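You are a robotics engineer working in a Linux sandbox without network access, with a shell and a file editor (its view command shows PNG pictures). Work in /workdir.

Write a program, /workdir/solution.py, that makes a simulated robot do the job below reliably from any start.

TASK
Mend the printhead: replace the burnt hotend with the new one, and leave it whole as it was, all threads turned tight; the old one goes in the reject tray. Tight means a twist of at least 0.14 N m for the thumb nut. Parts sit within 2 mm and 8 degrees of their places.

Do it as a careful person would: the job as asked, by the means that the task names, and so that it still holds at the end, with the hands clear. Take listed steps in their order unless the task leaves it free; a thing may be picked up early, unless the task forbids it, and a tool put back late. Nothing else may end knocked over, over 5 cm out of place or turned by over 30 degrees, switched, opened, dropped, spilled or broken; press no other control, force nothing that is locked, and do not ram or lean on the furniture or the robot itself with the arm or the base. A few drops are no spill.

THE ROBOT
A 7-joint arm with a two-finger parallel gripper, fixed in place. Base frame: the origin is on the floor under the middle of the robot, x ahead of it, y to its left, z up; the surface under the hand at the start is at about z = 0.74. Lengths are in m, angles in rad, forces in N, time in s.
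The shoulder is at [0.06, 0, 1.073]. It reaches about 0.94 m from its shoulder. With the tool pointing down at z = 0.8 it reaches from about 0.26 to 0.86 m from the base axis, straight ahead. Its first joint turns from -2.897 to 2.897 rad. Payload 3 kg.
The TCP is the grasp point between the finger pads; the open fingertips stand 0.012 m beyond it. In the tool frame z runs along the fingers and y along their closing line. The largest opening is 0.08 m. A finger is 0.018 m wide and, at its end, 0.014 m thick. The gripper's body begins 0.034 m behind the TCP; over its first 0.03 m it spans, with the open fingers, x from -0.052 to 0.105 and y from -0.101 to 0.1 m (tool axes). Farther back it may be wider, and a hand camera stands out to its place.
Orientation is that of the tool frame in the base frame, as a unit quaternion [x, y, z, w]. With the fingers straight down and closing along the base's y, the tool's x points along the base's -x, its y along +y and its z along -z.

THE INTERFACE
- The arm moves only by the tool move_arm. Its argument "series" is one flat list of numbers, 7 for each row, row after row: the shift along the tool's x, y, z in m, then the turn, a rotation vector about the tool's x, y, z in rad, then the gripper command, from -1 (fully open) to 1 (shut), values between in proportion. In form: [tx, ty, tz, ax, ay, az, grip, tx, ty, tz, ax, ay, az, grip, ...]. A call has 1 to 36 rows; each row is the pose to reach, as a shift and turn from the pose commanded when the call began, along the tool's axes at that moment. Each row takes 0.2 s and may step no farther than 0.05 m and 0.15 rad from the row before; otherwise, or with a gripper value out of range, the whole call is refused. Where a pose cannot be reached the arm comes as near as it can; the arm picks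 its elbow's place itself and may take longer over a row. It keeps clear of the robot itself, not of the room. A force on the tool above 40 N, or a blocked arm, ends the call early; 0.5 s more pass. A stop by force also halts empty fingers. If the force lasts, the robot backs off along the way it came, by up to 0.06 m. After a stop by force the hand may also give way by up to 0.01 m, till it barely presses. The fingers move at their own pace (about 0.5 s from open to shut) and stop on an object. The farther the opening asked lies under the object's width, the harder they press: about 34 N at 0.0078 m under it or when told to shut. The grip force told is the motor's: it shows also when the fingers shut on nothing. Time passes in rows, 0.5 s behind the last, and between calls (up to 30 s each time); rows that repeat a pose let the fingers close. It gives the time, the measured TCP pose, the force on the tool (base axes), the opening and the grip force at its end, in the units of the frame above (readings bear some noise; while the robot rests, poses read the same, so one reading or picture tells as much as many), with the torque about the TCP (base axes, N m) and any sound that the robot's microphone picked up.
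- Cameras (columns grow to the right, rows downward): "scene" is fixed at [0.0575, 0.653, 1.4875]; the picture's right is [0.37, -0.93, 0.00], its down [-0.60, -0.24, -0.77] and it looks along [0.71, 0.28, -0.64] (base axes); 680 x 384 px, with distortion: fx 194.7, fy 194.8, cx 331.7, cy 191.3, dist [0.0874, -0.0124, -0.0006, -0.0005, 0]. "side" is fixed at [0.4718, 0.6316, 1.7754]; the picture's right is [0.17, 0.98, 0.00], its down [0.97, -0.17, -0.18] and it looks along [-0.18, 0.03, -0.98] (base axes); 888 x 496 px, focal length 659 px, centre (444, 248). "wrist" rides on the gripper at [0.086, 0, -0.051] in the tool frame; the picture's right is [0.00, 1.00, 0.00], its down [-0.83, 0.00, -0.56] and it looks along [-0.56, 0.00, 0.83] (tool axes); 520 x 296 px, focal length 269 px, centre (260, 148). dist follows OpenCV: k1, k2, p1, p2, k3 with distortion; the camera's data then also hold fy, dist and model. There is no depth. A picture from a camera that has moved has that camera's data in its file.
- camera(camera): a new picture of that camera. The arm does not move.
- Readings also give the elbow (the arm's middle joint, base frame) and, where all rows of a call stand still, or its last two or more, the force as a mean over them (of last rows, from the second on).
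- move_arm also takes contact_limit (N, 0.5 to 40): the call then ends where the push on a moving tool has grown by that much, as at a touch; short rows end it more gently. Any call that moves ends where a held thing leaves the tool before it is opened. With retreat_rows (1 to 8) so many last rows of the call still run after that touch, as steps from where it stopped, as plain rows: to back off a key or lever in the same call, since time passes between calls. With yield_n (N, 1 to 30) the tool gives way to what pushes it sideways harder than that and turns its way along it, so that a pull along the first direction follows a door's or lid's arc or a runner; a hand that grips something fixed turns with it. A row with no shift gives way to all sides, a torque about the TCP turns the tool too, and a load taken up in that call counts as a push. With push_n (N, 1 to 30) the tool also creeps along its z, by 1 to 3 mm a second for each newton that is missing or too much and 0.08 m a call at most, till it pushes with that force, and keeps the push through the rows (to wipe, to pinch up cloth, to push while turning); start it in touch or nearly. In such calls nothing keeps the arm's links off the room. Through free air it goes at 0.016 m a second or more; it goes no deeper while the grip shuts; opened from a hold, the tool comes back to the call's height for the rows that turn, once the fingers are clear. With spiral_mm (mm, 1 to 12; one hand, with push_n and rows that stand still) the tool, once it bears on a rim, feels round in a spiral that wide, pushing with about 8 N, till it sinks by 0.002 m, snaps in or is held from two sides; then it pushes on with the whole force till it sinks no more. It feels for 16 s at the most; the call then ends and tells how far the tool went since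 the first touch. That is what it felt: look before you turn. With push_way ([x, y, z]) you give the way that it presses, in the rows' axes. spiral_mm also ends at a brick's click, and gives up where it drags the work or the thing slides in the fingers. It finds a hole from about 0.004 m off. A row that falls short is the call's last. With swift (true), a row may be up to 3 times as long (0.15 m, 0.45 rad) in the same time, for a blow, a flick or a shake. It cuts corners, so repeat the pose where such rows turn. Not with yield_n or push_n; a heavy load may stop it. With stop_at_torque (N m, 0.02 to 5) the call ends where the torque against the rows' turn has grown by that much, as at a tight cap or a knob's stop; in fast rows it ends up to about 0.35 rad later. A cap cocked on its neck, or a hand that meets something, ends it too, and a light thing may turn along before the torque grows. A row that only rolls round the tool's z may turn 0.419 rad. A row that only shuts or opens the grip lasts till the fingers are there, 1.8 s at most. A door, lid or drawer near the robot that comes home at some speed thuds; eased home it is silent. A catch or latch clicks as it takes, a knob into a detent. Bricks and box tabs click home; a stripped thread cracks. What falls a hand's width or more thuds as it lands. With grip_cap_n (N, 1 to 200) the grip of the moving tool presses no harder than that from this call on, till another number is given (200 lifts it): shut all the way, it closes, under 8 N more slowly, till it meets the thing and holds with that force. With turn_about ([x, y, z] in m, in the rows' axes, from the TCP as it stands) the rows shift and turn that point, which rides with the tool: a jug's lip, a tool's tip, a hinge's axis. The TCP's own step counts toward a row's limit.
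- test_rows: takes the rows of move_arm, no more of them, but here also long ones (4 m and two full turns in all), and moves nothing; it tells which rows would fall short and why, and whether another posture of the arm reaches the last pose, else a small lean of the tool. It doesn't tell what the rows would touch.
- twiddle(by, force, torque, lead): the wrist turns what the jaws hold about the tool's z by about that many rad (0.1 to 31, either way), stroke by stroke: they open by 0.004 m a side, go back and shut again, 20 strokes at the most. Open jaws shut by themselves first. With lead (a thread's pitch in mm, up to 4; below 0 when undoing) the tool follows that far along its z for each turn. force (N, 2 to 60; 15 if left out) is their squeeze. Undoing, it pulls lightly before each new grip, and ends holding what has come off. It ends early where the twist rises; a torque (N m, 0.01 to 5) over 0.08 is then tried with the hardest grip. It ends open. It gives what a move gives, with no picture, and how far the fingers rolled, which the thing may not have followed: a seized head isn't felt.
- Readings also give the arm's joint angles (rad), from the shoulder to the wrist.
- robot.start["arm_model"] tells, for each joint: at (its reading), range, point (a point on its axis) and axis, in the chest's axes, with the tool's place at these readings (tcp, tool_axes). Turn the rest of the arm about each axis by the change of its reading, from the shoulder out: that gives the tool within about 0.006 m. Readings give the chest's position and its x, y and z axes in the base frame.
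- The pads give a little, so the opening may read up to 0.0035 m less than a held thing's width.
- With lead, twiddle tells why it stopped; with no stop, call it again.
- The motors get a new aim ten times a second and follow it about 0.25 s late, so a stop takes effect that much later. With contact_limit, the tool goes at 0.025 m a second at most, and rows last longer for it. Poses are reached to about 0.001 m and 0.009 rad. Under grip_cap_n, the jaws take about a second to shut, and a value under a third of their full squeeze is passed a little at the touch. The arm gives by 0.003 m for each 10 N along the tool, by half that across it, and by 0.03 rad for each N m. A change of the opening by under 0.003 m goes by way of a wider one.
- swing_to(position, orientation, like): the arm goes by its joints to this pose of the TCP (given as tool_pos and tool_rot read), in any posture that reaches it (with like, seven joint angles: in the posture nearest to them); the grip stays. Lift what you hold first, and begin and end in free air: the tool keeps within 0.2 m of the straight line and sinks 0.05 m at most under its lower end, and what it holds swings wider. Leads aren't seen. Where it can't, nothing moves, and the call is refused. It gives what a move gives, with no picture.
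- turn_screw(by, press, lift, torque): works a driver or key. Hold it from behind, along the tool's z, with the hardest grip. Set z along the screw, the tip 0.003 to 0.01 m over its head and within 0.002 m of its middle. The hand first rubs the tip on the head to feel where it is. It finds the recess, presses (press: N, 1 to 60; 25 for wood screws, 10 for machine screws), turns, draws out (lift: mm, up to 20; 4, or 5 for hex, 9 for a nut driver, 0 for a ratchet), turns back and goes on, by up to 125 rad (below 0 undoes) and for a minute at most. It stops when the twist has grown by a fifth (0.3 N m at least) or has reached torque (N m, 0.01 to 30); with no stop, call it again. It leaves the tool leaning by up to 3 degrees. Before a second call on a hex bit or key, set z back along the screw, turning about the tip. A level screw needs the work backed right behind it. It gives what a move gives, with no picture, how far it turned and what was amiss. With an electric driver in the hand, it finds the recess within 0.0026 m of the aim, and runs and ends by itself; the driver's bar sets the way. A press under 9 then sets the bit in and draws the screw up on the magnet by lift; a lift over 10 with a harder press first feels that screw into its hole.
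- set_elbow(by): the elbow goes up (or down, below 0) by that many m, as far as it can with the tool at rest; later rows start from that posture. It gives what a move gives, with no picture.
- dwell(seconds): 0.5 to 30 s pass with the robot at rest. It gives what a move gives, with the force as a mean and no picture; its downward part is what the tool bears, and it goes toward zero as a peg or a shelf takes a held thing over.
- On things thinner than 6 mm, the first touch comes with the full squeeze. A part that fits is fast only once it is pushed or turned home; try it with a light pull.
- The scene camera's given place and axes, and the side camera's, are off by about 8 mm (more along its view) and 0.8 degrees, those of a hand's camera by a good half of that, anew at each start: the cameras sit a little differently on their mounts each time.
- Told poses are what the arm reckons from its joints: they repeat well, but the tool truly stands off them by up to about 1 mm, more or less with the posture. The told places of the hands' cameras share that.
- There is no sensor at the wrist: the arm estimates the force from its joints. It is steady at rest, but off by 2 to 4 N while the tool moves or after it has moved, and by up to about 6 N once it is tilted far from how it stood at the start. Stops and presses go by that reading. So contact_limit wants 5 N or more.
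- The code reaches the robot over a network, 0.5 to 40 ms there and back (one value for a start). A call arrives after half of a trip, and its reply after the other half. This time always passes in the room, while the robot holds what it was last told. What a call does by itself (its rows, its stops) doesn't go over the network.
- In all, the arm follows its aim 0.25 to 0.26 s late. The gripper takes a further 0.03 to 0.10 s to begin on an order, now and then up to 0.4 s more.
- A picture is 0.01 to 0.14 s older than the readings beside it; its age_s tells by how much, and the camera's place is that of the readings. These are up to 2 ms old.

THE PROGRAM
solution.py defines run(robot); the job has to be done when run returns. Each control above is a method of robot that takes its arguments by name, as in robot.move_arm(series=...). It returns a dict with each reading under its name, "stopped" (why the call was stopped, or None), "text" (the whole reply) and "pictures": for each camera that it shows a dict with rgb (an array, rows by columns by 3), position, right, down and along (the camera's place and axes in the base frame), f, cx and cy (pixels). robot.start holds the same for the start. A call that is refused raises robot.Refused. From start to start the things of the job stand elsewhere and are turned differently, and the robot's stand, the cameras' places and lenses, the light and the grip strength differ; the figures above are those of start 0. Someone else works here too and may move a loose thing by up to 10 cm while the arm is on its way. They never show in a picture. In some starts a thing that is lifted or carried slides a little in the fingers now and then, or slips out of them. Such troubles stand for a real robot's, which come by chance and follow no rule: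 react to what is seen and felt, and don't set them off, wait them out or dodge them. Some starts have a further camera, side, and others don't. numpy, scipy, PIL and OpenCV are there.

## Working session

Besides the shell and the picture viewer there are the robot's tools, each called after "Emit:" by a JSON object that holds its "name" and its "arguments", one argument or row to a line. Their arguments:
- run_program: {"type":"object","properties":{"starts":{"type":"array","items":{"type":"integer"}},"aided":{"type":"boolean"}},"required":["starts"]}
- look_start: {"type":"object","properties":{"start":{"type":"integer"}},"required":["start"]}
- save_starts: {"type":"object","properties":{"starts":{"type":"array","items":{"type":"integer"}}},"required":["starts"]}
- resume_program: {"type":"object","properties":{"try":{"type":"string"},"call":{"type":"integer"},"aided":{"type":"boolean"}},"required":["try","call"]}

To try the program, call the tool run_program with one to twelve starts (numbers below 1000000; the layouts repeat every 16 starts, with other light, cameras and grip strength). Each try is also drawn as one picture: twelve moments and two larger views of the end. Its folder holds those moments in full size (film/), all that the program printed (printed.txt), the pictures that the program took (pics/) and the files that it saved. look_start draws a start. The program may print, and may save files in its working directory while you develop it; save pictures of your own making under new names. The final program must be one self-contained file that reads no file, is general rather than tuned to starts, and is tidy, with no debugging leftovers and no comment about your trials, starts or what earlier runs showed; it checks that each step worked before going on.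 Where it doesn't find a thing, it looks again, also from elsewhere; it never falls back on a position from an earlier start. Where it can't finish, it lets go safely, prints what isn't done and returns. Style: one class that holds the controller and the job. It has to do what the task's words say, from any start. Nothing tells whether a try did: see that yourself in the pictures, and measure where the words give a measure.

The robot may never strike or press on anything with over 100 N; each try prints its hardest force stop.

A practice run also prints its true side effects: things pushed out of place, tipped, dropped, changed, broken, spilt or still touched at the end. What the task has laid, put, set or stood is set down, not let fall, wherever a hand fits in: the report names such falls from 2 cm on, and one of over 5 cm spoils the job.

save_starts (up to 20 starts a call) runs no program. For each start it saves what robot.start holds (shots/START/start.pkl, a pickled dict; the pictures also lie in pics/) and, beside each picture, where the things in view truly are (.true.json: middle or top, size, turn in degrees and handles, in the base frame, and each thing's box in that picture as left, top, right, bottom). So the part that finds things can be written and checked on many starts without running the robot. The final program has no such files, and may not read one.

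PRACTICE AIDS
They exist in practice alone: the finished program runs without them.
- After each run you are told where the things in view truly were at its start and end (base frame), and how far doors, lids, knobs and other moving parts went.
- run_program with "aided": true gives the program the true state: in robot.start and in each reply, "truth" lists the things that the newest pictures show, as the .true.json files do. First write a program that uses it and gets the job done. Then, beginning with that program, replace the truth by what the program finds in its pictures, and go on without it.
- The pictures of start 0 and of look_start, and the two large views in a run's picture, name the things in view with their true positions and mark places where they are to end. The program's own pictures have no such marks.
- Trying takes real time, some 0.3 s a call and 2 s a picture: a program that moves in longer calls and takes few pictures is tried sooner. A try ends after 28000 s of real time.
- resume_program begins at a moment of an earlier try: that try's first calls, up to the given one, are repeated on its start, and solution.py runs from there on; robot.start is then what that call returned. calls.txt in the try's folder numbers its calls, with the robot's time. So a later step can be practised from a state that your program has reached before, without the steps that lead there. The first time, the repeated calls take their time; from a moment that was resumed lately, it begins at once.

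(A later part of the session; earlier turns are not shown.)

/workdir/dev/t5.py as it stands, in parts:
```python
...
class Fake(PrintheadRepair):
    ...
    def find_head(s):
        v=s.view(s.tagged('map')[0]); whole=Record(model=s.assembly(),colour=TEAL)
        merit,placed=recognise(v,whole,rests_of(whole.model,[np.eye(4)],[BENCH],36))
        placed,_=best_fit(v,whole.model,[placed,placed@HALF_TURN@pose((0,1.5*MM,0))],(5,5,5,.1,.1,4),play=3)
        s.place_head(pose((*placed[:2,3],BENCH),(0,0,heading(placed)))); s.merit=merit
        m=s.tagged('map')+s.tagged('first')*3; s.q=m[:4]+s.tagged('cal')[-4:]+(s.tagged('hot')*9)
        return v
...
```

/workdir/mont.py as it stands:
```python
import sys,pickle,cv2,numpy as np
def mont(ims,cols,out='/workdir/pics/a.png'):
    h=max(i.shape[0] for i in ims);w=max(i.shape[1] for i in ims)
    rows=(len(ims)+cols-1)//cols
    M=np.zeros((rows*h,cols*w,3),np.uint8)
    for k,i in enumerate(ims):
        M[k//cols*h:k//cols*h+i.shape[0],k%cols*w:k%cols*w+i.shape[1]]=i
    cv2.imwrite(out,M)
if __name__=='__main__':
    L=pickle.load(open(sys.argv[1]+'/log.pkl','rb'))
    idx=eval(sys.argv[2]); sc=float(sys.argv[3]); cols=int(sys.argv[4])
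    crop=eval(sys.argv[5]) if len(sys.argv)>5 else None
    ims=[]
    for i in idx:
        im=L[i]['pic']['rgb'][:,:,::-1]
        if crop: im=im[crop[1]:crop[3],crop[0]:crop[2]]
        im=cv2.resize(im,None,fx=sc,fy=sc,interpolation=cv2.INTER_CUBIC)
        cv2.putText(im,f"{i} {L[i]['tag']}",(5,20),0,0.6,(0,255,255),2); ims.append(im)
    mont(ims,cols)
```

```bash
cd /workdir && sed -i "s/+(s.tagged('hot')\*9)/+((s.tagged('hot') if len(s.tagged('hot'))>1 else s.tagged('first')+[m[0],m[2]])*19)/" dev/t5.py && python3 dev/t5.py 0 2 3 4 5 6 8 10 11 12 13 15
```

```text
0 merit 1.64 pose([-153.5, -50.8, 11.0] zxy [105.3, 0.7, 23.3]) err [ 0.3  0.6 -0. ] tilt 21 18.9 True True
     G(tool([-153.0, -49.2, 17.5] yaw 105.3 lean 12.0) w62.2 c1.22 False) in tool([-1.3, -0.8, 6.6] yaw -0.2 lean 11.3) 0.1
     tool([-16.0, -115.6, 17.6] yaw 30.0 lean 10.0) pose([-15.5, -114.2, 11.0] zxy [30.0, 0.0, 1.3]) 0.1
2 merit 1.62 pose([-116.1, 74.5, 10.1] zxy [55.8, 0.2, -9.8]) err [ 0.1  0.5 -0.9] tilt 11 17.9 True True
     the fingers have no room at the new hotend
3 merit 1.67 pose([-244.7, 6.2, 10.6] zxy [39.9, 0.3, -24.7]) err [-1.3 -0.8 -0.5] tilt 163 18.1 True True
     G(tool([-229.9, -11.4, 19.0] yaw 129.7 lean 10.0) w20.0 c0.92 False) in tool([3.6, -23.0, 7.8] yaw 87.7 lean 26.4) 0.0
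     tool([0.0, -137.1, 19.5] yaw 90.0 lean 10.0) pose([-0.0, -114.1, 11.1] zxy [0.0, 0.3, -0.8]) 0.1
4 merit 1.62 pose([-68.2, -36.1, 12.3] zxy [-9.4, 8.4, 0.1]) err [ 0.3 -0.5  0.1] tilt 8 21.9 True True
     the fingers have no room at the new hotend
5 merit 1.69 pose([-169.4, 91.5, 10.9] zxy [-59.5, 1.4, 2.5]) err [-0.7  0.3 -0.1] tilt 0 18.9 True True
     the fingers have no room at the new hotend
6 merit 1.64 pose([-139.1, -105.9, 11.9] zxy [-93.6, 0.0, 2.5]) err [-0.9  0.6  0.9] tilt 0 20.4 True True
     G(tool([-144.1, -106.0, 21.3] yaw 176.4 lean 2.5) w22.0 c0.00 True) in tool([0.0, -5.0, 9.5] yaw -90.0 lean 0.0) 0.0
     tool([120.0, -74.1, 20.5] yaw -90.0 lean 0.0) pose([120.0, -69.1, 11.0] zxy [-0.0, -0.0, -0.0]) 0.1
8 merit 1.36 pose([40.8, 100.4, 10.1] zxy [132.9, 1.1, 1.8]) err [ 0.8  0.4 -0.9] tilt 0 19.2 True True
     the fingers have no room at the new hotend
10 merit 1.58 pose([-123.8, -130.0, 20.5] zxy [35.7, 0.3, 9.3]) err [ 0.5 -0.3 -0.5] tilt 11 18.7 True True
     G(tool([-120.7, -133.9, 29.1] yaw 125.7 lean 1.8) w22.0 c0.40 False) in tool([-1.1, -4.9, 8.6] yaw 90.0 lean 7.5) 0.1
     tool([-0.8, -119.1, 19.7] yaw 90.0 lean 5.0) pose([-0.0, -114.1, 11.1] zxy [0.0, 0.3, 2.5]) 0.1
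11 merit 1.64 pose([-100.0, -41.7, 11.5] zxy [-96.9, -2.9, 56.4]) err [-0.4  0.5 -0.5] tilt 59 20.6 True True
     the fingers have no room at the new hotend
12 merit 1.63 pose([-73.7, -193.3, 11.1] zxy [-70.7, 0.4, -1.5]) err [-1.2 -0.7  0.1] tilt 4 21.0 True True
     G(tool([-74.5, -193.5, 17.8] yaw 109.3 lean 0.0) w62.2 c0.75 False) in tool([0.2, -0.9, 6.7] yaw -180.0 lean 1.5) 0.1
     tool([-15.0, -115.0, 17.7] yaw -150.0 lean 0.0) pose([-15.4, -114.2, 11.0] zxy [30.0, 0.0, -1.5]) 0.2
13 merit 1.62 pose([-115.1, -142.1, 20.8] zxy [-175.7, -4.4, 2.5]) err [ 0.3 -0.8 -1.1] tilt 8 19.5 True True
     G(tool([-115.9, -137.9, 30.7] yaw 94.2 lean 5.1) w22.0 c0.00 True) in tool([-0.0, -5.0, 9.5] yaw -90.0 lean 0.0) 0.0
     tool([13.0, -118.6, 20.5] yaw -120.0 lean 0.0) pose([15.5, -114.2, 11.0] zxy [-30.0, -0.0, 0.0]) 0.1
15 merit 1.70 pose([-102.8, -0.7, 10.7] zxy [-78.3, 0.1, 10.4]) err [ 0.3 -0.  -0.3] tilt 11 19.3 True True
     G(tool([-107.4, -3.3, 20.0] yaw 11.7 lean 10.4) w22.0 c0.00 True) in tool([0.0, -5.0, 9.5] yaw 90.0 lean 0.0) 0.0
     tool([0.0, -119.1, 20.5] yaw 90.0 lean 0.0) pose([0.0, -114.1, 11.0] zxy [0.0, 0.0, 0.0]) 0.1
```

View /workdir/pics/a.png

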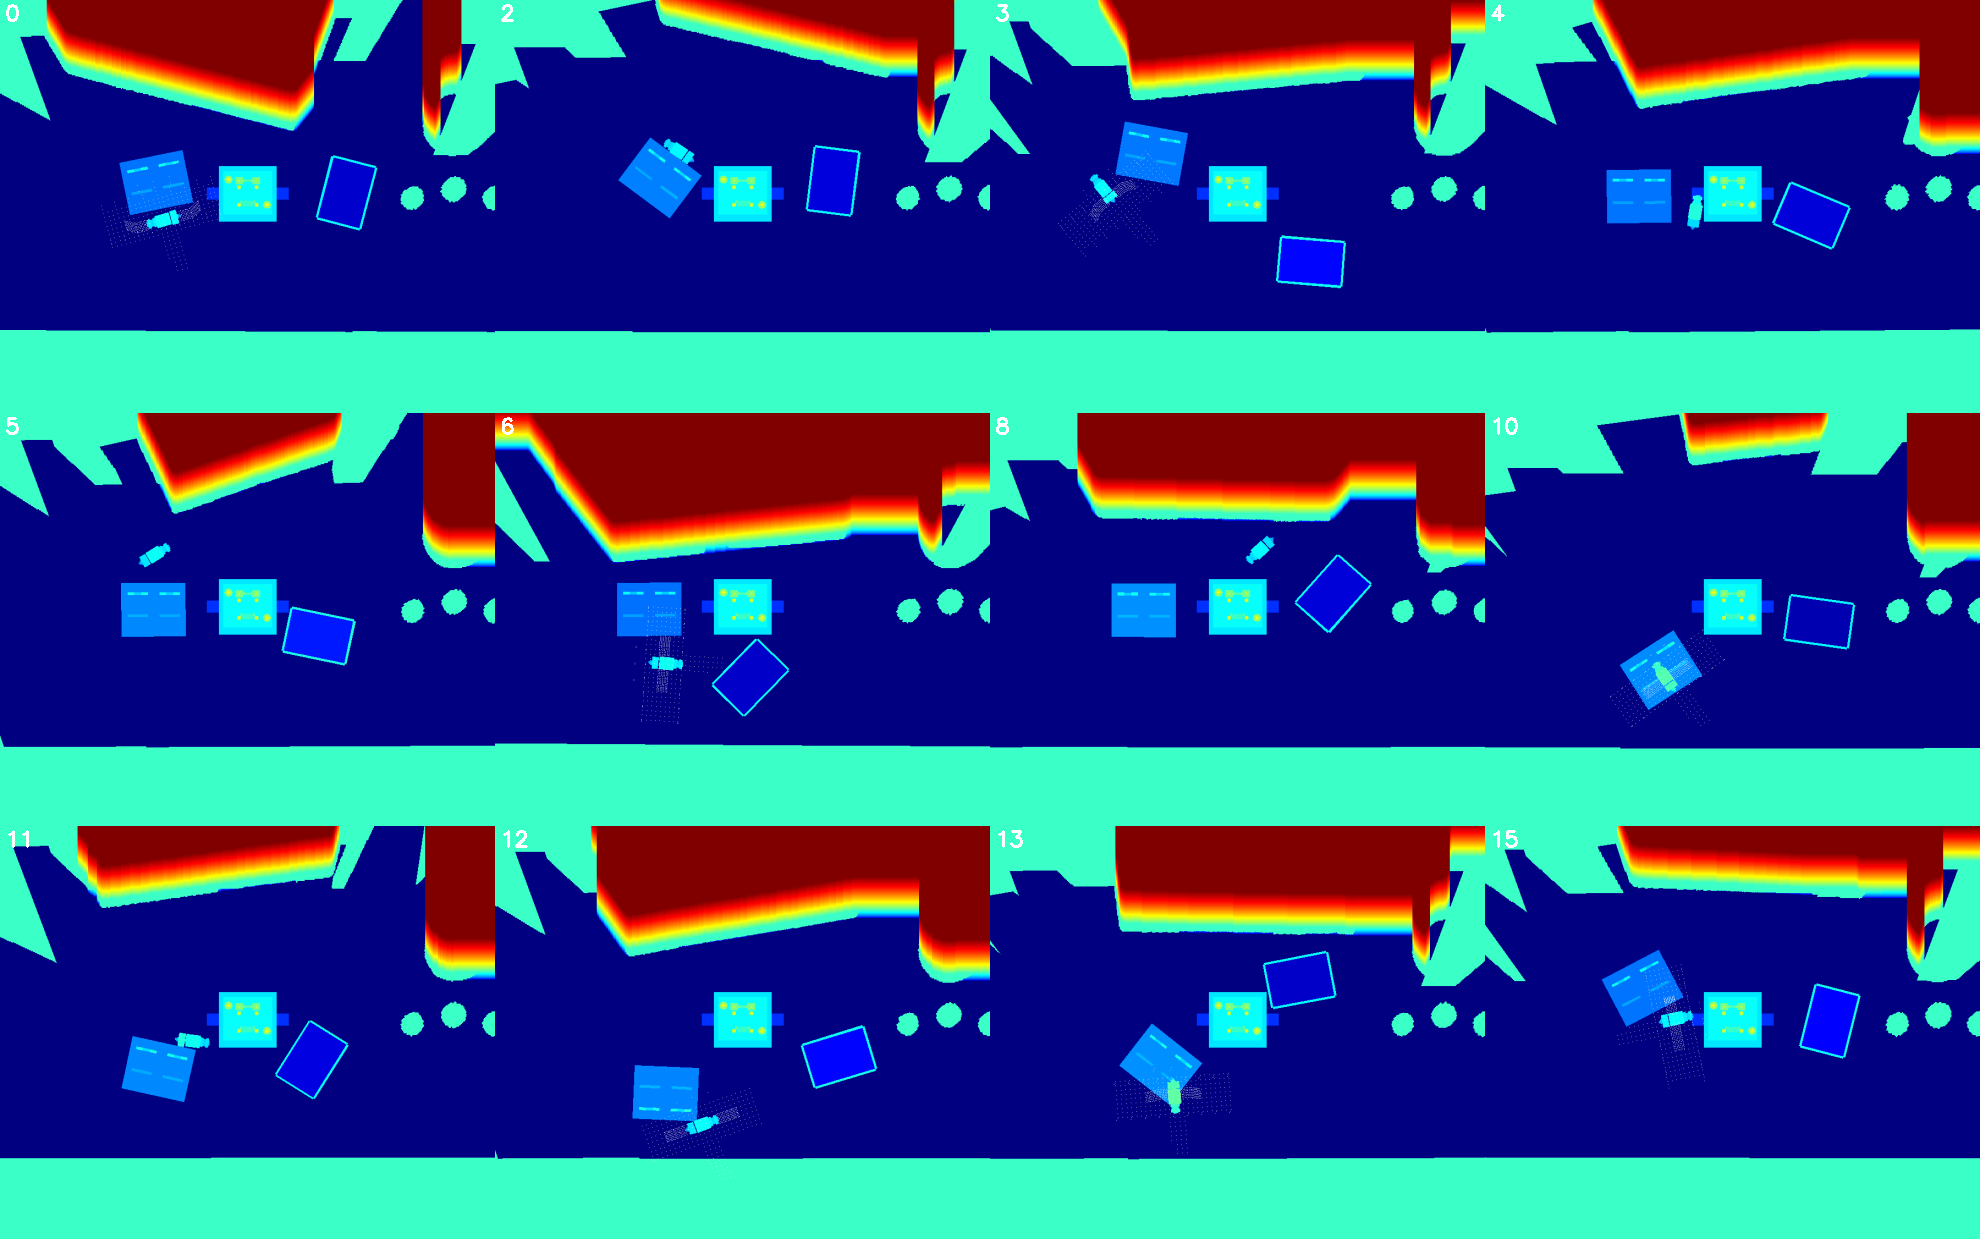

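Emit:
{"name": "run_program", "arguments": {
  "starts": [6,9,13,15]
}}

```text
start 6: the program ran to its end; ended at 525 s after 323 calls; force stops 0; side effects: none; picture: runs/014_start6/film.png
truly, at the start (base frame, m): new hotend middle [0.627, 0.149, 0.751], turned 176.0 degrees; hotend clamp middle [0.754, 0.01, 0.783], turned -90.0 degrees; cooling fan middle [0.726, 0.01, 0.792], turned -90.0 degrees; slatted cowl middle [0.733, 0.01, 0.791], turned -90.0 degrees; thumb nut middle [0.756, 0.045, 0.8], turned -90.0 degrees; thumb nut middle [0.71, -0.025, 0.8], turned -90.0 degrees; burnt hotend middle [0.732, 0.01, 0.776], turned -90.0 degrees; head tray top [0.602, -0.004, 0.744], turned -46.0 degrees; levelling knob middle [0.315, 0.362, 0.747], turned 0.0 degrees; levelling knob middle [0.315, 0.442, 0.747], turned 0.0 degrees; rail wheel middle [0.37, 0.518, 0.745], turned 0.0 degrees; rail wheel middle [0.315, 0.518, 0.745], turned 0.0 degrees; levelling knob middle [0.23, 0.442, 0.747], turned 0.0 degrees; rail wheel middle [0.26, 0.518, 0.745], turned 0.0 degrees; tall bed spacer middle [0.358, 0.58, 0.749], turned 0.0 degrees; short bed spacer middle [0.308, 0.58, 0.747], turned 0.0 degrees
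truly, at the end (base frame, m): new hotend middle [0.732, 0.01, 0.776], turned -90.0 degrees; hotend clamp middle [0.6, -0.036, 0.75], turned 179.0 degrees; cooling fan middle [0.536, 0.074, 0.745], turned 34.0 degrees; slatted cowl middle [0.603, -0.155, 0.749], turned -90.0 degrees; thumb nut middle [0.723, -0.141, 0.754], turned 145.0 degrees; thumb nut middle [0.678, -0.095, 0.754], turned -179.0 degrees; burnt hotend middle [0.6, -0.01, 0.755], turned -90.0 degrees; head tray top [0.6, -0.008, 0.744], turned -47.0 degrees; reject tray middle [0.6, -0.008, 0.752], turned -47.0 degrees; hotend rest middle [0.725, 0.18, 0.752], turned -90.0 degrees; planet gear middle [0.72, -0.285, 0.747], turned -56.0 degrees; printhead leaflet middle [0.925, 0.045, 0.873], turned -84.0 degrees; planet gear middle [0.735, -0.36, 0.747], turned -73.0 degrees
Trying to take off the fan: the fan slipped out of the fingers
Trying to put the burnt hotend in the reject tray: the fingers met something on the way in
Trying to put the burnt hotend in the reject tray: the fingers met something on the way in
Trying to fit the clamp: the clamp is not where it was
Trying to fit the clamp: the fingers have no room at the clamp
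Trying to fit the clamp: the fingers have no room at the clamp
Trying to fit the clamp: the fingers have no room at the clamp
Trying to fit the clamp: the fingers have no room at the clamp
Trying to fit the clamp: the fingers have no room at the clamp
Not done: fit the clamp; fit the fan; fit the cowl; fit the rear thumb nut; fit the front thumb nut; check the reject tray

start 9: the program ran to its end; ended at 528 s after 334 calls; force stops 0; side effects: none; picture: runs/014_start9/film.png
truly, at the start (base frame, m): new hotend middle [0.347, 0.53, 0.751], turned -3.0 degrees; hotend clamp middle [0.42, 0.646, 0.783], turned -45.0 degrees; cooling fan middle [0.4, 0.626, 0.792], turned -45.0 degrees; slatted cowl middle [0.405, 0.631, 0.791], turned -45.0 degrees; thumb nut middle [0.397, 0.672, 0.8], turned -45.0 degrees; thumb nut middle [0.414, 0.59, 0.8], turned -45.0 degrees; head tray top [0.549, 0.551, 0.744], turned -75.0 degrees; reject tray middle [0.549, 0.551, 0.752], turned -75.0 degrees; planet gear middle [0.605, 0.414, 0.747], turned -11.0 degrees; planet gear middle [0.668, 0.371, 0.747], turned -28.0 degrees
truly, at the end (base frame, m): new hotend middle [0.405, 0.631, 0.776], turned -45.0 degrees; hotend clamp middle [0.473, 0.695, 0.746], turned 68.0 degrees; cooling fan middle [0.419, 0.455, 0.745], turned -45.0 degrees; slatted cowl middle [0.218, 0.549, 0.749], turned -45.0 degrees; thumb nut middle [0.442, 0.519, 0.754], turned -155.0 degrees; thumb nut middle [0.292, 0.604, 0.754], turned -179.0 degrees; burnt hotend middle [0.549, 0.552, 0.755], turned -45.0 degrees; head tray top [0.549, 0.551, 0.744], turned -75.0 degrees; reject tray middle [0.549, 0.551, 0.752], turned -75.0 degrees; printhead leaflet middle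 [0.61, 0.892, 0.873], turned -35.0 degrees; hotend rest middle [0.279, 0.746, 0.752], turned -45.0 degrees; planet gear middle [0.605, 0.414, 0.747], turned -11.0 degrees; planet gear middle [0.668, 0.371, 0.747], turned -28.0 degrees; ring gear middle [0.76, 0.456, 0.747], turned -45.0 degrees
Trying to fit the clamp: the fingers missed the clamp
Trying to fit the clamp: the clamp does not sit in its place
Trying to fit the clamp: the fingers have no room at the clamp
Trying to fit the clamp: the fingers have no room at the clamp
Trying to fit the clamp: the fingers have no room at the clamp
Trying to fit the clamp: the fingers have no room at the clamp
Not done: fit the clamp; fit the fan; fit the cowl; fit the rear thumb nut; fit the front thumb nut; check the reject tray

start 13: the program ran to its end; ended at 1231 s after 751 calls; force stops 0; side effects: none; picture: runs/014_start13/film.png
truly, at the start (base frame, m): new hotend middle [0.259, 0.507, 0.762], turned 139.0 degrees; hotend clamp middle [0.455, 0.54, 0.783], turned -45.0 degrees; cooling fan middle [0.435, 0.521, 0.792], turned -45.0 degrees; slatted cowl middle [0.44, 0.525, 0.791], turned -45.0 degrees; thumb nut middle [0.432, 0.566, 0.8], turned -45.0 degrees; thumb nut middle [0.449, 0.484, 0.8], turned -45.0 degrees; head tray top [0.567, 0.494, 0.744], turned -35.0 degrees; levelling knob middle [-0.104, 0.479, 0.747], turned 45.0 degrees; levelling knob middle [-0.164, 0.419, 0.747], turned 45.0 degrees; levelling knob middle [-0.161, 0.535, 0.747], turned 45.0 degrees; hotend rest middle [0.285, 0.564, 0.752], turned -83.0 degrees; levelling knob middle [-0.221, 0.475, 0.747], turned 45.0 degrees; rail wheel middle [-0.175, 0.628, 0.745], turned 45.0 degrees; rail wheel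 middle [-0.214, 0.589, 0.745], turned 45.0 degrees; rail wheel middle [-0.253, 0.55, 0.745], turned 45.0 degrees
truly, at the end (base frame, m): new hotend middle [0.44, 0.525, 0.776], turned -45.0 degrees; hotend clamp middle [0.456, 0.54, 0.783], turned -45.0 degrees; cooling fan middle [0.436, 0.521, 0.792], turned -46.0 degrees; slatted cowl middle [0.339, 0.358, 0.749], turned -45.0 degrees; thumb nut middle [0.412, 0.412, 0.754], turned -178.0 degrees; thumb nut middle [0.36, 0.444, 0.754], turned -171.0 degrees; burnt hotend middle [0.57, 0.495, 0.755], turned -45.0 degrees; head tray top [0.568, 0.495, 0.744], turned -35.0 degrees; hotend rest middle [0.285, 0.564, 0.752], turned -83.0 degrees; reject tray middle [0.568, 0.495, 0.752], turned -35.0 degrees; printhead leaflet middle [0.617, 0.702, 0.873], turned -46.0 degrees
Trying to fit the new hotend: the new hotend does not go into its place
Trying to fit the new hotend: the new hotend does not come to lie upright
Trying to fit the new hotend: the new hotend does not come to lie upright
Trying to fit the fan: the fan does not sit in its place
Trying to fit the fan: there is no room for a look
Trying to fit the fan: there is no room for a look
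Trying to fit the fan: there is no room for a look
Trying to fit the fan: there is no room for a look
Trying to fit the fan: there is no room for a look
Not done: fit the fan; fit the cowl; fit the rear thumb nut; fit the front thumb nut; check the reject tray

start 15: the program ran to its end; ended at 604 s after 393 calls; force stops 0; side effects: none; picture: runs/014_start15/film.png
truly, at the start (base frame, m): new hotend middle [0.437, 0.669, 0.751], turned -123.0 degrees; hotend clamp middle [0.526, 0.611, 0.783], turned -45.0 degrees; cooling fan middle [0.506, 0.591, 0.792], turned -45.0 degrees; slatted cowl middle [0.511, 0.596, 0.791], turned -45.0 degrees; thumb nut middle [0.503, 0.637, 0.8], turned -45.0 degrees; thumb nut middle [0.52, 0.555, 0.8], turned -45.0 degrees; head tray top [0.631, 0.469, 0.744], turned -149.0 degrees
truly, at the end (base frame, m): new hotend middle [0.511, 0.596, 0.776], turned -45.0 degrees; hotend clamp middle [0.526, 0.611, 0.783], turned -45.0 degrees; cooling fan middle [0.506, 0.591, 0.792], turned -45.0 degrees; slatted cowl middle [0.355, 0.569, 0.749], turned -45.0 degrees; thumb nut middle [0.483, 0.484, 0.754], turned -174.0 degrees; thumb nut middle [0.429, 0.515, 0.754], turned -171.0 degrees; burnt hotend middle [0.631, 0.469, 0.755], turned 15.0 degrees; head tray top [0.631, 0.469, 0.744], turned -149.0 degrees; reject tray middle [0.631, 0.469, 0.752], turned -149.0 degrees; planet gear middle [0.711, 0.378, 0.747], turned -11.0 degrees; planet gear middle [0.774, 0.336, 0.747], turned -28.0 degrees; planet gear middle [0.817, 0.272, 0.747], turned -45.0 degrees; ring gear middle [0.866, 0.421, 0.747], turned -45.0 degrees; hotend rest middle [0.433, 0.75, 0.752], turned -17.0 degrees; printhead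 leaflet middle [0.763, 0.802, 0.873], turned -48.0 degrees
Trying to fit the fan: the fan does not sit in its place
Trying to fit the fan: there is no room for a look
Trying to fit the fan: there is no room for a look
Trying to fit the fan: there is no room for a look
Trying to fit the fan: there is no room for a look
Trying to fit the fan: there is no room for a look
Not done: fit the fan; fit the cowl; fit the rear thumb nut; fit the front thumb nut; check the reject tray
```

```bash
cd /workdir; ls; ls runs | tail -8; ls runs/014_start6; wc -l src/*.py dev/rec.py; cat build.sh
```

```text
build.sh
dev
final.py
mont.py
pics
runs
shots
solution.py
src
start0
util.py
013_start4
013_start5
013_start6
013_start8
014_start13
014_start15
014_start6
014_start9
calls.txt
film
film.png
pics
printed.txt
solution.py
trace.txt
  478 src/a_vision.py
  246 src/b_plan.py
  729 src/c_job.py
   74 dev/rec.py
 1527 total
#!/bin/bash
cd /workdir
cat src/a_vision.py src/b_plan.py src/c_job.py > final.py
if [ "$1" = final ]; then cp final.py solution.py; else cat final.py dev/rec.py > solution.py; fi
python3 -c "import solution"
```

```bash
cd /workdir; cat src/c_job.py | sed -n 1,420p
```

```text
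# ---------------------------------------------------------------- the controller and the job

class PrintheadRepair:
    """Drives the robot through the repair. A step that goes wrong raises RuntimeError."""

    def __init__(self, robot):
        self.robot = robot
        self.reading = robot.start
        self.state = tool_state(self.measured())
        self.jaws = WIDEST
        self.held = None
        self.grasp = None
        self.failed_grasps = []
        self.correction = np.eye(4)
        self.head = None
        self.bench = np.zeros((len(MAP_Y), len(MAP_X)), np.float32)
        self.nuts, self.cowl, self.fan, self.clamp, self.burnt, self.new = make_parts()
        self.parts = [*self.nuts, self.cowl, self.fan, self.clamp, self.burnt, self.new]
        self.tray = Record(name="reject tray", model=TRAY, colour=RED, placed=None)
        self.board = Record(name="hotend rest", model=BOARD, colour=WOOD, placed=None)

    # ---- the job

    def run(self):
        covers = [*self.nuts, self.cowl, self.fan, self.clamp]
        steps = [("survey the bench", self.survey, ())]
        steps += [(f"take off the {part.name}", self.take_off, (part,)) for part in covers]
        steps += [("put the burnt hotend in the reject tray", self.discard, (self.burnt,))]
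        steps += [(f"fit the {part.name}", self.fit, (part,)) for part in [self.new, *covers[::-1]]]
        steps += [("check the reject tray", self.discard, (self.burnt,))]
        while steps and self.attempt(*steps[0]):
            steps.pop(0)
        if steps:
            print("Not done:", "; ".join(name for name, _, _ in steps))
        elif self.held is None:
            print("The printhead is mended.")
        if self.held is not None:
            self.attempt(f"set down the {self.held.name}", self.let_go_safely, ())
        self.attempt("withdraw", self.withdraw, ())

    def attempt(self, name, step, arguments):
        for _ in range(6):
            try:
                step(*arguments)
                return True
            except (RuntimeError, self.robot.Refused) as trouble:
                print(f"Trying to {name}: {trouble}")
                self.sync()
        return False

    def take_off(self, part):
        if self.held is None and not part.seated:
            self.locate(part)
            if distance(part.placed, self.head) > 0.09:
                return
        if self.held is None:
            self.pick(part, self.plan_grasp(part))
        self.set_down(part, self.free_spots(part))

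    def discard(self, part):
        if self.held is None:
            self.find_tray()
            if not part.seated and self.lies_in_tray(part):
                return
            self.pick(part, self.plan_grasp(part))
        self.set_down(part, [(0.0, apply(self.tray.placed, (0, 0, 4 * MM)))], self.check_tray)
        if not self.lies_in_tray(part):
            raise RuntimeError("it is not seen in the tray")

    def fit(self, part):
        if not part.seated:
            self.fetch(part)
        if not part.seated:
            self.insert(part)
        if part in self.nuts:
            self.tighten(part)
        else:
            self.press_home(part)

    def let_go_safely(self):
        if self.held is not None:
            self.set_down(self.held, self.free_spots(self.held))

    def withdraw(self):
        if self.held is None:
            self.move(raised(self.tool(), max(0.0, BENCH + 0.22 - self.state[2])))

    # ---- moving

    def measured(self):
        return pose(self.reading["tool_pos"], Rotation.from_quat(self.reading["tool_rot"]).as_rotvec())

    def tool(self):
        return tool_pose(self.state)

    def sync(self):
        self.state = tool_state(self.measured())

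    def send(self, states, **options):
        """Runs the states as rows, and tells whether a touch ended them."""
        while states:
            chunk, states = states[:36], states[36:]
            steps = [inverse(self.tool()) @ tool_pose(state) for state in chunk]
            if any(angle_between(step, np.eye(4)) > 2.9 for step in steps):
                count = next(k for k, step in enumerate(steps) if angle_between(step, np.eye(4)) > 2.9)
                chunk, states, steps = chunk[:count], chunk[count:] + states, steps[:count]
            series = [float(value) for step in steps for value in (
                *step[:3, 3], *Rotation.from_matrix(step[:3, :3]).as_rotvec(), 1 - 2 * self.jaws / WIDEST)]
            self.reading = self.robot.move_arm(series=series, **options)
            stopped = self.reading["stopped"]
            if stopped and "row's line" in stopped:
                way = unit(chunk[-1][:3] - self.state[:3])
                self.state[:3] += way * (way @ (self.measured()[:3, 3] - self.state[:3]))
            else:
                self.state = tool_state(self.measured()) if stopped else chunk[-1].copy()
            self.check_hold()
            if "out of reach" in self.reading["text"]:
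                raise RuntimeError("a pose is out of reach")
            if stopped and "row's line" not in stopped:
                raise RuntimeError(stopped)
            if stopped:
                return True
        return False

    def check_hold(self):
        if self.held is not None and self.reading["stopped"] and "row's line" not in self.reading["stopped"]:
            self.reading = {**self.robot.dwell(seconds=1.0), "stopped": None}
        if self.held is not None and self.reading["width"] < self.grasp.gripped - 0.006:
            part, self.held = self.held, None
            part.placed = self.measured() @ self.grasp.in_hand
            part.sure = False
            raise RuntimeError(f"the {part.name} slipped out of the fingers")

    def move(self, *targets, step=0.04, **options):
        """Goes through the poses on straight lines, pausing for a row at each."""
        states, last = [], self.state
        for target in map(tool_state, targets):
            change = target - last
            count = int(np.ceil(max(np.linalg.norm(change[:3]) / step,
                                    (abs(change[3]) + np.linalg.norm(change[4:])) / 0.14, 1e-9)))
            states += [last + change * k / count for k in range(1, count + 1)] + [target]
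            last = target
        return self.send(states, **options)

    def feel(self, target, step=1.5 * MM):
        """Moves slowly towards the pose, and tells whether the tool touched something on the way."""
        return self.move(target, step=step, contact_limit=6.0)

    def roll(self, yaw):
        count = max(1, int(np.ceil(abs(yaw - self.state[3]) / 0.41)))
        self.send([np.r_[self.state[:3], value, 0, 0] for value in np.linspace(self.state[3], yaw, count + 1)[1:]])

    def aim(self, target, tolerance=0.3 * MM):
        """Comes down on the pose again, with the error taken out, until the arm reads close to it."""
        for _ in range(4):
            if distance(self.measured(), target) < tolerance and angle_between(self.measured(), target) < 0.006:
                break
            self.sync()
            self.move(backed(target, 4 * MM), target, step=2 * MM)
        self.state = tool_state(target)

    def open(self, width):
        self.held = None
        self.jaws = min(width, WIDEST)
        self.send([self.state.copy()], grip_cap_n=200)

    def shut(self, force):
        self.jaws = 0.0
        self.send([self.state.copy()], grip_cap_n=force)
        return self.reading["width"]

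    def travel(self, target):
        """Goes to the pose, rising first as far as it takes to pass over everything on the way."""
        self.sync()
        ground = self.ground()
        points = np.r_[HAND, finger_points(0.0, self.reading["width"])]
        if self.held is not None:
            points = np.r_[points, apply(self.grasp.in_hand, self.held.model.points[::3])]
        start, end = self.state, tool_state(target)
        count = int(np.linalg.norm(end[:3] - start[:3]) / 0.01 + abs(end[3] - start[3]) / 0.1) + 2
        path = np.linspace(start, end, count)
        heights = np.maximum(ground.wide, 0.025)
        needed = np.array([state[2] + 0.008 - gap(ground, heights, tool_pose(state), points) for state in path])
        ways = [target]
        if (needed > path[:, 2]).any():
            level = max(needed.max(), min(start[2], end[2]))
            ways = [raised(self.tool(), max(0.0, level - start[2])), raised(target, max(0.0, level - end[2])), target]
        self.move(*ways, step=0.04 if self.held is None else 0.025)

    # ---- what is where

    def things(self, without=None):
        listed = [(thing.model, thing.placed) for thing in (*self.parts, self.tray, self.board)
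                  if thing.placed is not None and thing is not without and thing is not self.held
                  and getattr(thing, "sure", True)]
        return [(NEST, self.head), *listed]

    def ground(self, without=None):
        return add_things(self.bench, self.head, self.things(without))

    def assembly(self, parts=None):
        parts = [part for part in self.parts if part.seated] if parts is None else parts
        return build(NEST.solids + [moved(solid, part.seat) for part in parts for solid in part.model.solids], 2.0)

    def place_head(self, head):
        self.head = head
        for part in self.parts:
            if part.seated:
                part.placed = head @ part.seat

    def picture(self):
        picture = self.robot.camera(camera="wrist")["pictures"]["wrist"]
        tool, half = self.measured(), self.reading["width"] / 2
        fingers = [(FINGER, tool @ flip @ pose((0, half, 0))) for flip in (np.eye(4), HALF_TURN)]
        return make_view(picture, self.correction, fingers)

    def look(self, target, reach, yaw, pitch=0.0, unlike=None, without=None):
        """A picture of the point from that far, from the free side nearest to the yaw."""
        ground, things = self.ground(), self.things(without)
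        points = np.r_[HAND, finger_points(0.0, WIDEST)]
        outward = unit((target - SHOULDER) * [1, 1, 0])
        options = []
        for change, lean, extra in product(np.arange(-12, 12) * 15 * DEG, (0, 12, 24, 36), (0, 0.05)):
            tool = pose(turn=np.cross(outward, (0, 0, 1)) * lean * DEG) @ tool_pose([0, 0, 0, yaw + change, 0, pitch])
            tool = shifted(tool, target - apply(tool, CAMERA + SIGHT * (reach + extra)))
            eye = apply(tool, CAMERA)
            cost = abs(change) + lean / 15 + extra * 20
            if unlike is not None:
                cost += 9 * max(0.0, unit(eye - target) @ unit(unlike.pose[:3, 3] - target) - 0.8)
            options.append((cost, tool, eye))
        around = target + grid(*[(-0.012, 0.012)] * 2, [0.004])
        best = (np.inf, None)
        for cost, tool, eye in sorted(options, key=lambda option: option[0]):
            if cost < best[0] and reachable(tool, 0.705) and gap(ground, ground.wide, tool, points) > 0.012:
                if without is not None:
                    cost += 3 * np.mean(np.any([hidden(*thing, around, eye) for thing in things], axis=0))
                best = min(best, (cost, tool), key=lambda option: option[0])
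        if best[1] is None:
            raise RuntimeError("there is no room for a look")
        if self.held is None and self.jaws < 0.03:
            self.open(0.03)
        self.travel(best[1])
        return self.picture()

    def facing(self):
        """The yaw at which the camera looks at the head from its front."""
        return heading(self.head) + np.pi / 2

    def overviews(self):
        for x, y, reach, pitch in ((-0.13, -0.08, 0.40, 0.25), (0.13, -0.08, 0.40, 0.25),
                                   (0.14, 0.03, 0.36, 0.0), (-0.14, 0.03, 0.36, 0.0)):
            yield self.look(apply(self.head, (x, y, 0)), reach, self.facing(), pitch)

    def survey(self):
        for part in self.parts:
            part.seated = part.sure = part is not self.new
        first = self.find_head()
        views = [first, *self.overviews()]
        middle = apply(self.head, (0, 0, 0.045))
        close = [self.look(middle, 0.18, self.facing() + turn) for turn in (0.0, -1.3, 1.3, 2.6)]
        self.calibrate([first, *close])
        self.touch_head()
        self.calibrate([first, *close])
        views = [corrected(view, self.correction) for view in views + close[:1]]
        floor = self.head[2, 3]
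        for thing, rests in ((self.tray, rests_of(TRAY, turns(2, 18, np.pi), [floor - 3 * MM], 1)),
                             (self.new, rests_of(NEW_HOTEND, [np.eye(4)], [floor + 2 * MM])),
                             (self.board, rests_of(BOARD, [np.eye(4)], [floor], 60))):
            found = [recognise(view, thing, rests, self.things(thing), self.head[:3, 3], 0.4) for view in views[1:5]]
            merit, placed = max(found, key=lambda result: result[0])
            thing.placed = placed if merit > 0.75 else None
        known = self.things() + ([] if self.new.placed is None else [(NEW_HOTEND, self.new.placed)])
        self.bench = chart_bench(views, self.head, known)
        self.locate(self.new)

    def find_head(self):
        """Looks where the fixed camera sees the cowl's colour, and then all along the bench."""
        scene = make_view(self.robot.camera(camera="scene")["pictures"]["scene"], np.eye(4))
        _, _, sizes, pixels = cv2.connectedComponentsWithStats((scene.labels == TEAL).astype(np.uint8))
        hints = [at_height(scene, pixels[k], BENCH + 0.05) - SHOULDER for k in np.argsort(-sizes[1:, 4]) + 1]
        bearings = [np.arctan2(y, x) for x, y, _ in hints if 0.35 < np.hypot(x, y) < 0.9 and x > 0][:2]
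        whole = Record(model=self.assembly(), colour=TEAL)
        for bearing in bearings + [value * DEG for value in (60, 30, 0, -30, -60)]:
            start = bearing_of(self.tool())
            sweep = np.linspace(start, bearing, int(abs(bearing - start) / 0.6) + 2)[1:]
            self.move(*[tool_pose([SHOULDER[0] + 0.55 * np.cos(a), 0.55 * np.sin(a), BENCH + 0.3, a, 0, 0])
                        for a in sweep])
            view = self.picture()
            merit, placed = recognise(view, whole, rests_of(whole.model, [np.eye(4)], [BENCH], 36))
            if merit > 1.15:
                ways = [placed, placed @ HALF_TURN @ pose((0, 1.5 * MM, 0))]
                placed, _ = best_fit(view, whole.model, ways, (5, 5, 5, 0.1, 0.1, 4), play=3)
                self.place_head(pose((*placed[:2, 3], BENCH), (0, 0, heading(placed))))
                return view
        raise RuntimeError("the printhead is not in sight")

    def calibrate(self, views):
        """Fits the camera's place on the hand, and the head's place on the bench, to views from several sides."""
        model = self.assembly()
        views = [corrected(view, self.correction) for view in views]
        starts = [raised(self.head, height) for height in (-0.009, 0.0, 0.009)]
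        seen = [best_fit(view, model, starts, (3, 3, 4, 0.5, 0.5, 2), play=24)[0] for view in views]
        corners = grid((-0.05, 0.05), (-0.05, 0.05), (0, 0.07))

        def scene(step):
            head = nudged(self.head, (*step[6:8], 0, 0, 0, step[8]))
            return [(corrected(view, nudged(self.correction, step[:6])), model, head, ()) for view in views]

        def misses(step):
            errors = [project(moved_view, apply(head, corners)) - project(view, apply(placed, corners))
                      for (moved_view, _, head, _), view, placed in zip(scene(step), views, seen)]
            return np.r_[np.ravel(errors), step / (5, 5, 8, 0.5, 0.5, 0.5, 10, 10, 5)]

        rough = least_squares(misses, np.zeros(9), loss="soft_l1").x
        fine, support = adjust(lambda step: scene(rough + step), (2, 2, 2, 0.3, 0.3, 0.3, 2, 2, 1), (3, 2, 1.5))
        if support < 0.5:
            raise RuntimeError("the views of the printhead do not agree")
        head = scene(rough + fine)[0][2]
        self.correction = nudged(self.correction, (rough + fine)[:6])
        self.place_head(head)

    def touch_top(self, part, clearance):
        """Presses lightly on the part with the shut fingers; returns how much higher it is than expected."""
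        top = part.model.corners[:, 2].max()
        grasp = self.choose(usual_grasps(part), part, in_head=True)
        tool = grasp.tool.copy()
        tool[2, 3] = part.placed[2, 3] + top + TIP
        self.travel(raised(tool, clearance + 0.01))
        self.open(0.0)
        self.move(raised(tool, clearance))
        touched = self.feel(raised(tool, -clearance))
        excess = self.measured()[2, 3] - tool[2, 3] if touched else -np.inf
        self.move(raised(self.tool(), clearance + 0.005), step=0.01)
        return excess

    def touch_head(self):
        excess = self.touch_top(self.cowl, 0.015)
        if not np.isfinite(excess):
            raise RuntimeError("the cowl was not felt")
        self.place_head(raised(self.head, excess))

    def check_tray(self, view):
        others = self.things(self.tray)
        placed, _ = best_fit(view, TRAY, [self.tray.placed], (2, 2, 0.3, 0.1, 0.1, 2), others, 3)
        inside = silhouettes(view, [(TRAY, placed)]) & ~silhouettes(view, [*others, *view.fingers], 3)
        if inside.sum() < 500 or np.mean(view.labels[inside] == RED) < 0.88:
            self.find_tray()
            raise RuntimeError("the tray has been moved")

    def find_tray(self):
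        rests = rests_of(TRAY, turns(2, 18, np.pi), [self.head[2, 3] - 3 * MM], 1)
        for view in self.views_for(self.tray, (0.3, 0.4)):
            merit, placed = recognise(view, self.tray, rests, self.things(self.tray), self.head[:3, 3], 0.45)
            if merit > 1.0:
                self.tray.placed = placed
                return
        raise RuntimeError("the reject tray is not in sight")

    def lies_in_tray(self, part):
        if not self.confirm(part, self.look(part.placed[:3, 3], 0.2, self.state[3], without=part)):
            self.locate(part)
        x, y, z = apply(inverse(self.tray.placed) @ part.placed, part.model.middle)
        return abs(x) < 0.05 and abs(y) < 0.033 and z < 0.02

    def views_for(self, thing, reaches):
        """Pictures of where the thing was last, and then of the whole bench."""
        if thing.placed is not None:
            target = apply(thing.placed, thing.model.middle)
            target[2] = min(target[2], self.head[2, 3] + 0.03)
            for reach in reaches:
                yield self.look(target, reach, self.facing(), without=thing)
        yield from self.overviews()
        for x, y in ((-0.3, 0.0), (-0.25, -0.2), (0.0, -0.25), (0.25, -0.2), (0.3, 0.0)):
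            yield self.look(apply(self.head, (x, y, 0)), 0.4, self.facing())

    def locate(self, part):
        """Searches for the part, and measures its pose from two sides."""
        part.sure = False
        before = self.head if part.placed is None else part.placed
        others = self.things(part)
        rests = rests_of(part.model, part.lies, [self.head[2, 3]])
        for count, view in enumerate(self.views_for(part, (0.22, 0.34))):
            _, placed = recognise(view, part, rests, others, before[:3, 3], 0.16 if count < 2 else 0.45)
            if placed is not None:
                placed = self.measure(part, placed, others)
            if placed is not None:
                twins = [placed @ twin for twin in part.twins]
                part.placed = min(twins, key=lambda twin: angle_between(twin, before) - 9 * twin[2, 2])
                part.sure = True
                return
        raise RuntimeError(f"the {part.name} is not in sight")

    def measure(self, part, placed, others):
        model, views, sightings = part.model, [], []
        middle = apply(placed, model.middle)
        for _ in range(2):
            view = self.look(middle, 0.16, self.state[3], unlike=views[0] if views else None, without=part)
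            floor = apply(placed, model.corners)[:, 2].min()
            _, seen = recognise(view, part, rests_of(model, part.lies, [floor]), others, middle, 0.06)
            if seen is None:
                return None
            views.append(view)
            sightings.append(seen)
        middle = crossing(views, [apply(seen, model.middle) for seen in sightings])
        fits = []
        for seen, lie in product(sightings, part.lies):
            start = shifted(seen @ lie, middle - apply(seen @ lie, model.middle))
            placed, support = refine(views, model, start, (3, 3, 3, 10, 10, 10), others, (6, 4, 3, 2, 1.5))
            colours = np.mean([agreement(view, part, placed, others) for view in views])
            fits.append((support + 0.5 * colours + 0.02 * placed[2, 2], support, placed))
        _, support, placed = max(fits, key=lambda fit: fit[0])
        return placed if support > 0.45 else None

    def confirm(self, part, view):
        """Whether the view shows the part about where it should be; if so, its pose is brought up to date."""
        others = self.things(part)
        placed, support = best_fit(view, part.model, [part.placed], (2, 2, 0.2, 0.5, 0.5, 3), others)
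        part.sure = support > 0.45 and agreement(view, part, placed, others) > 0.25
```

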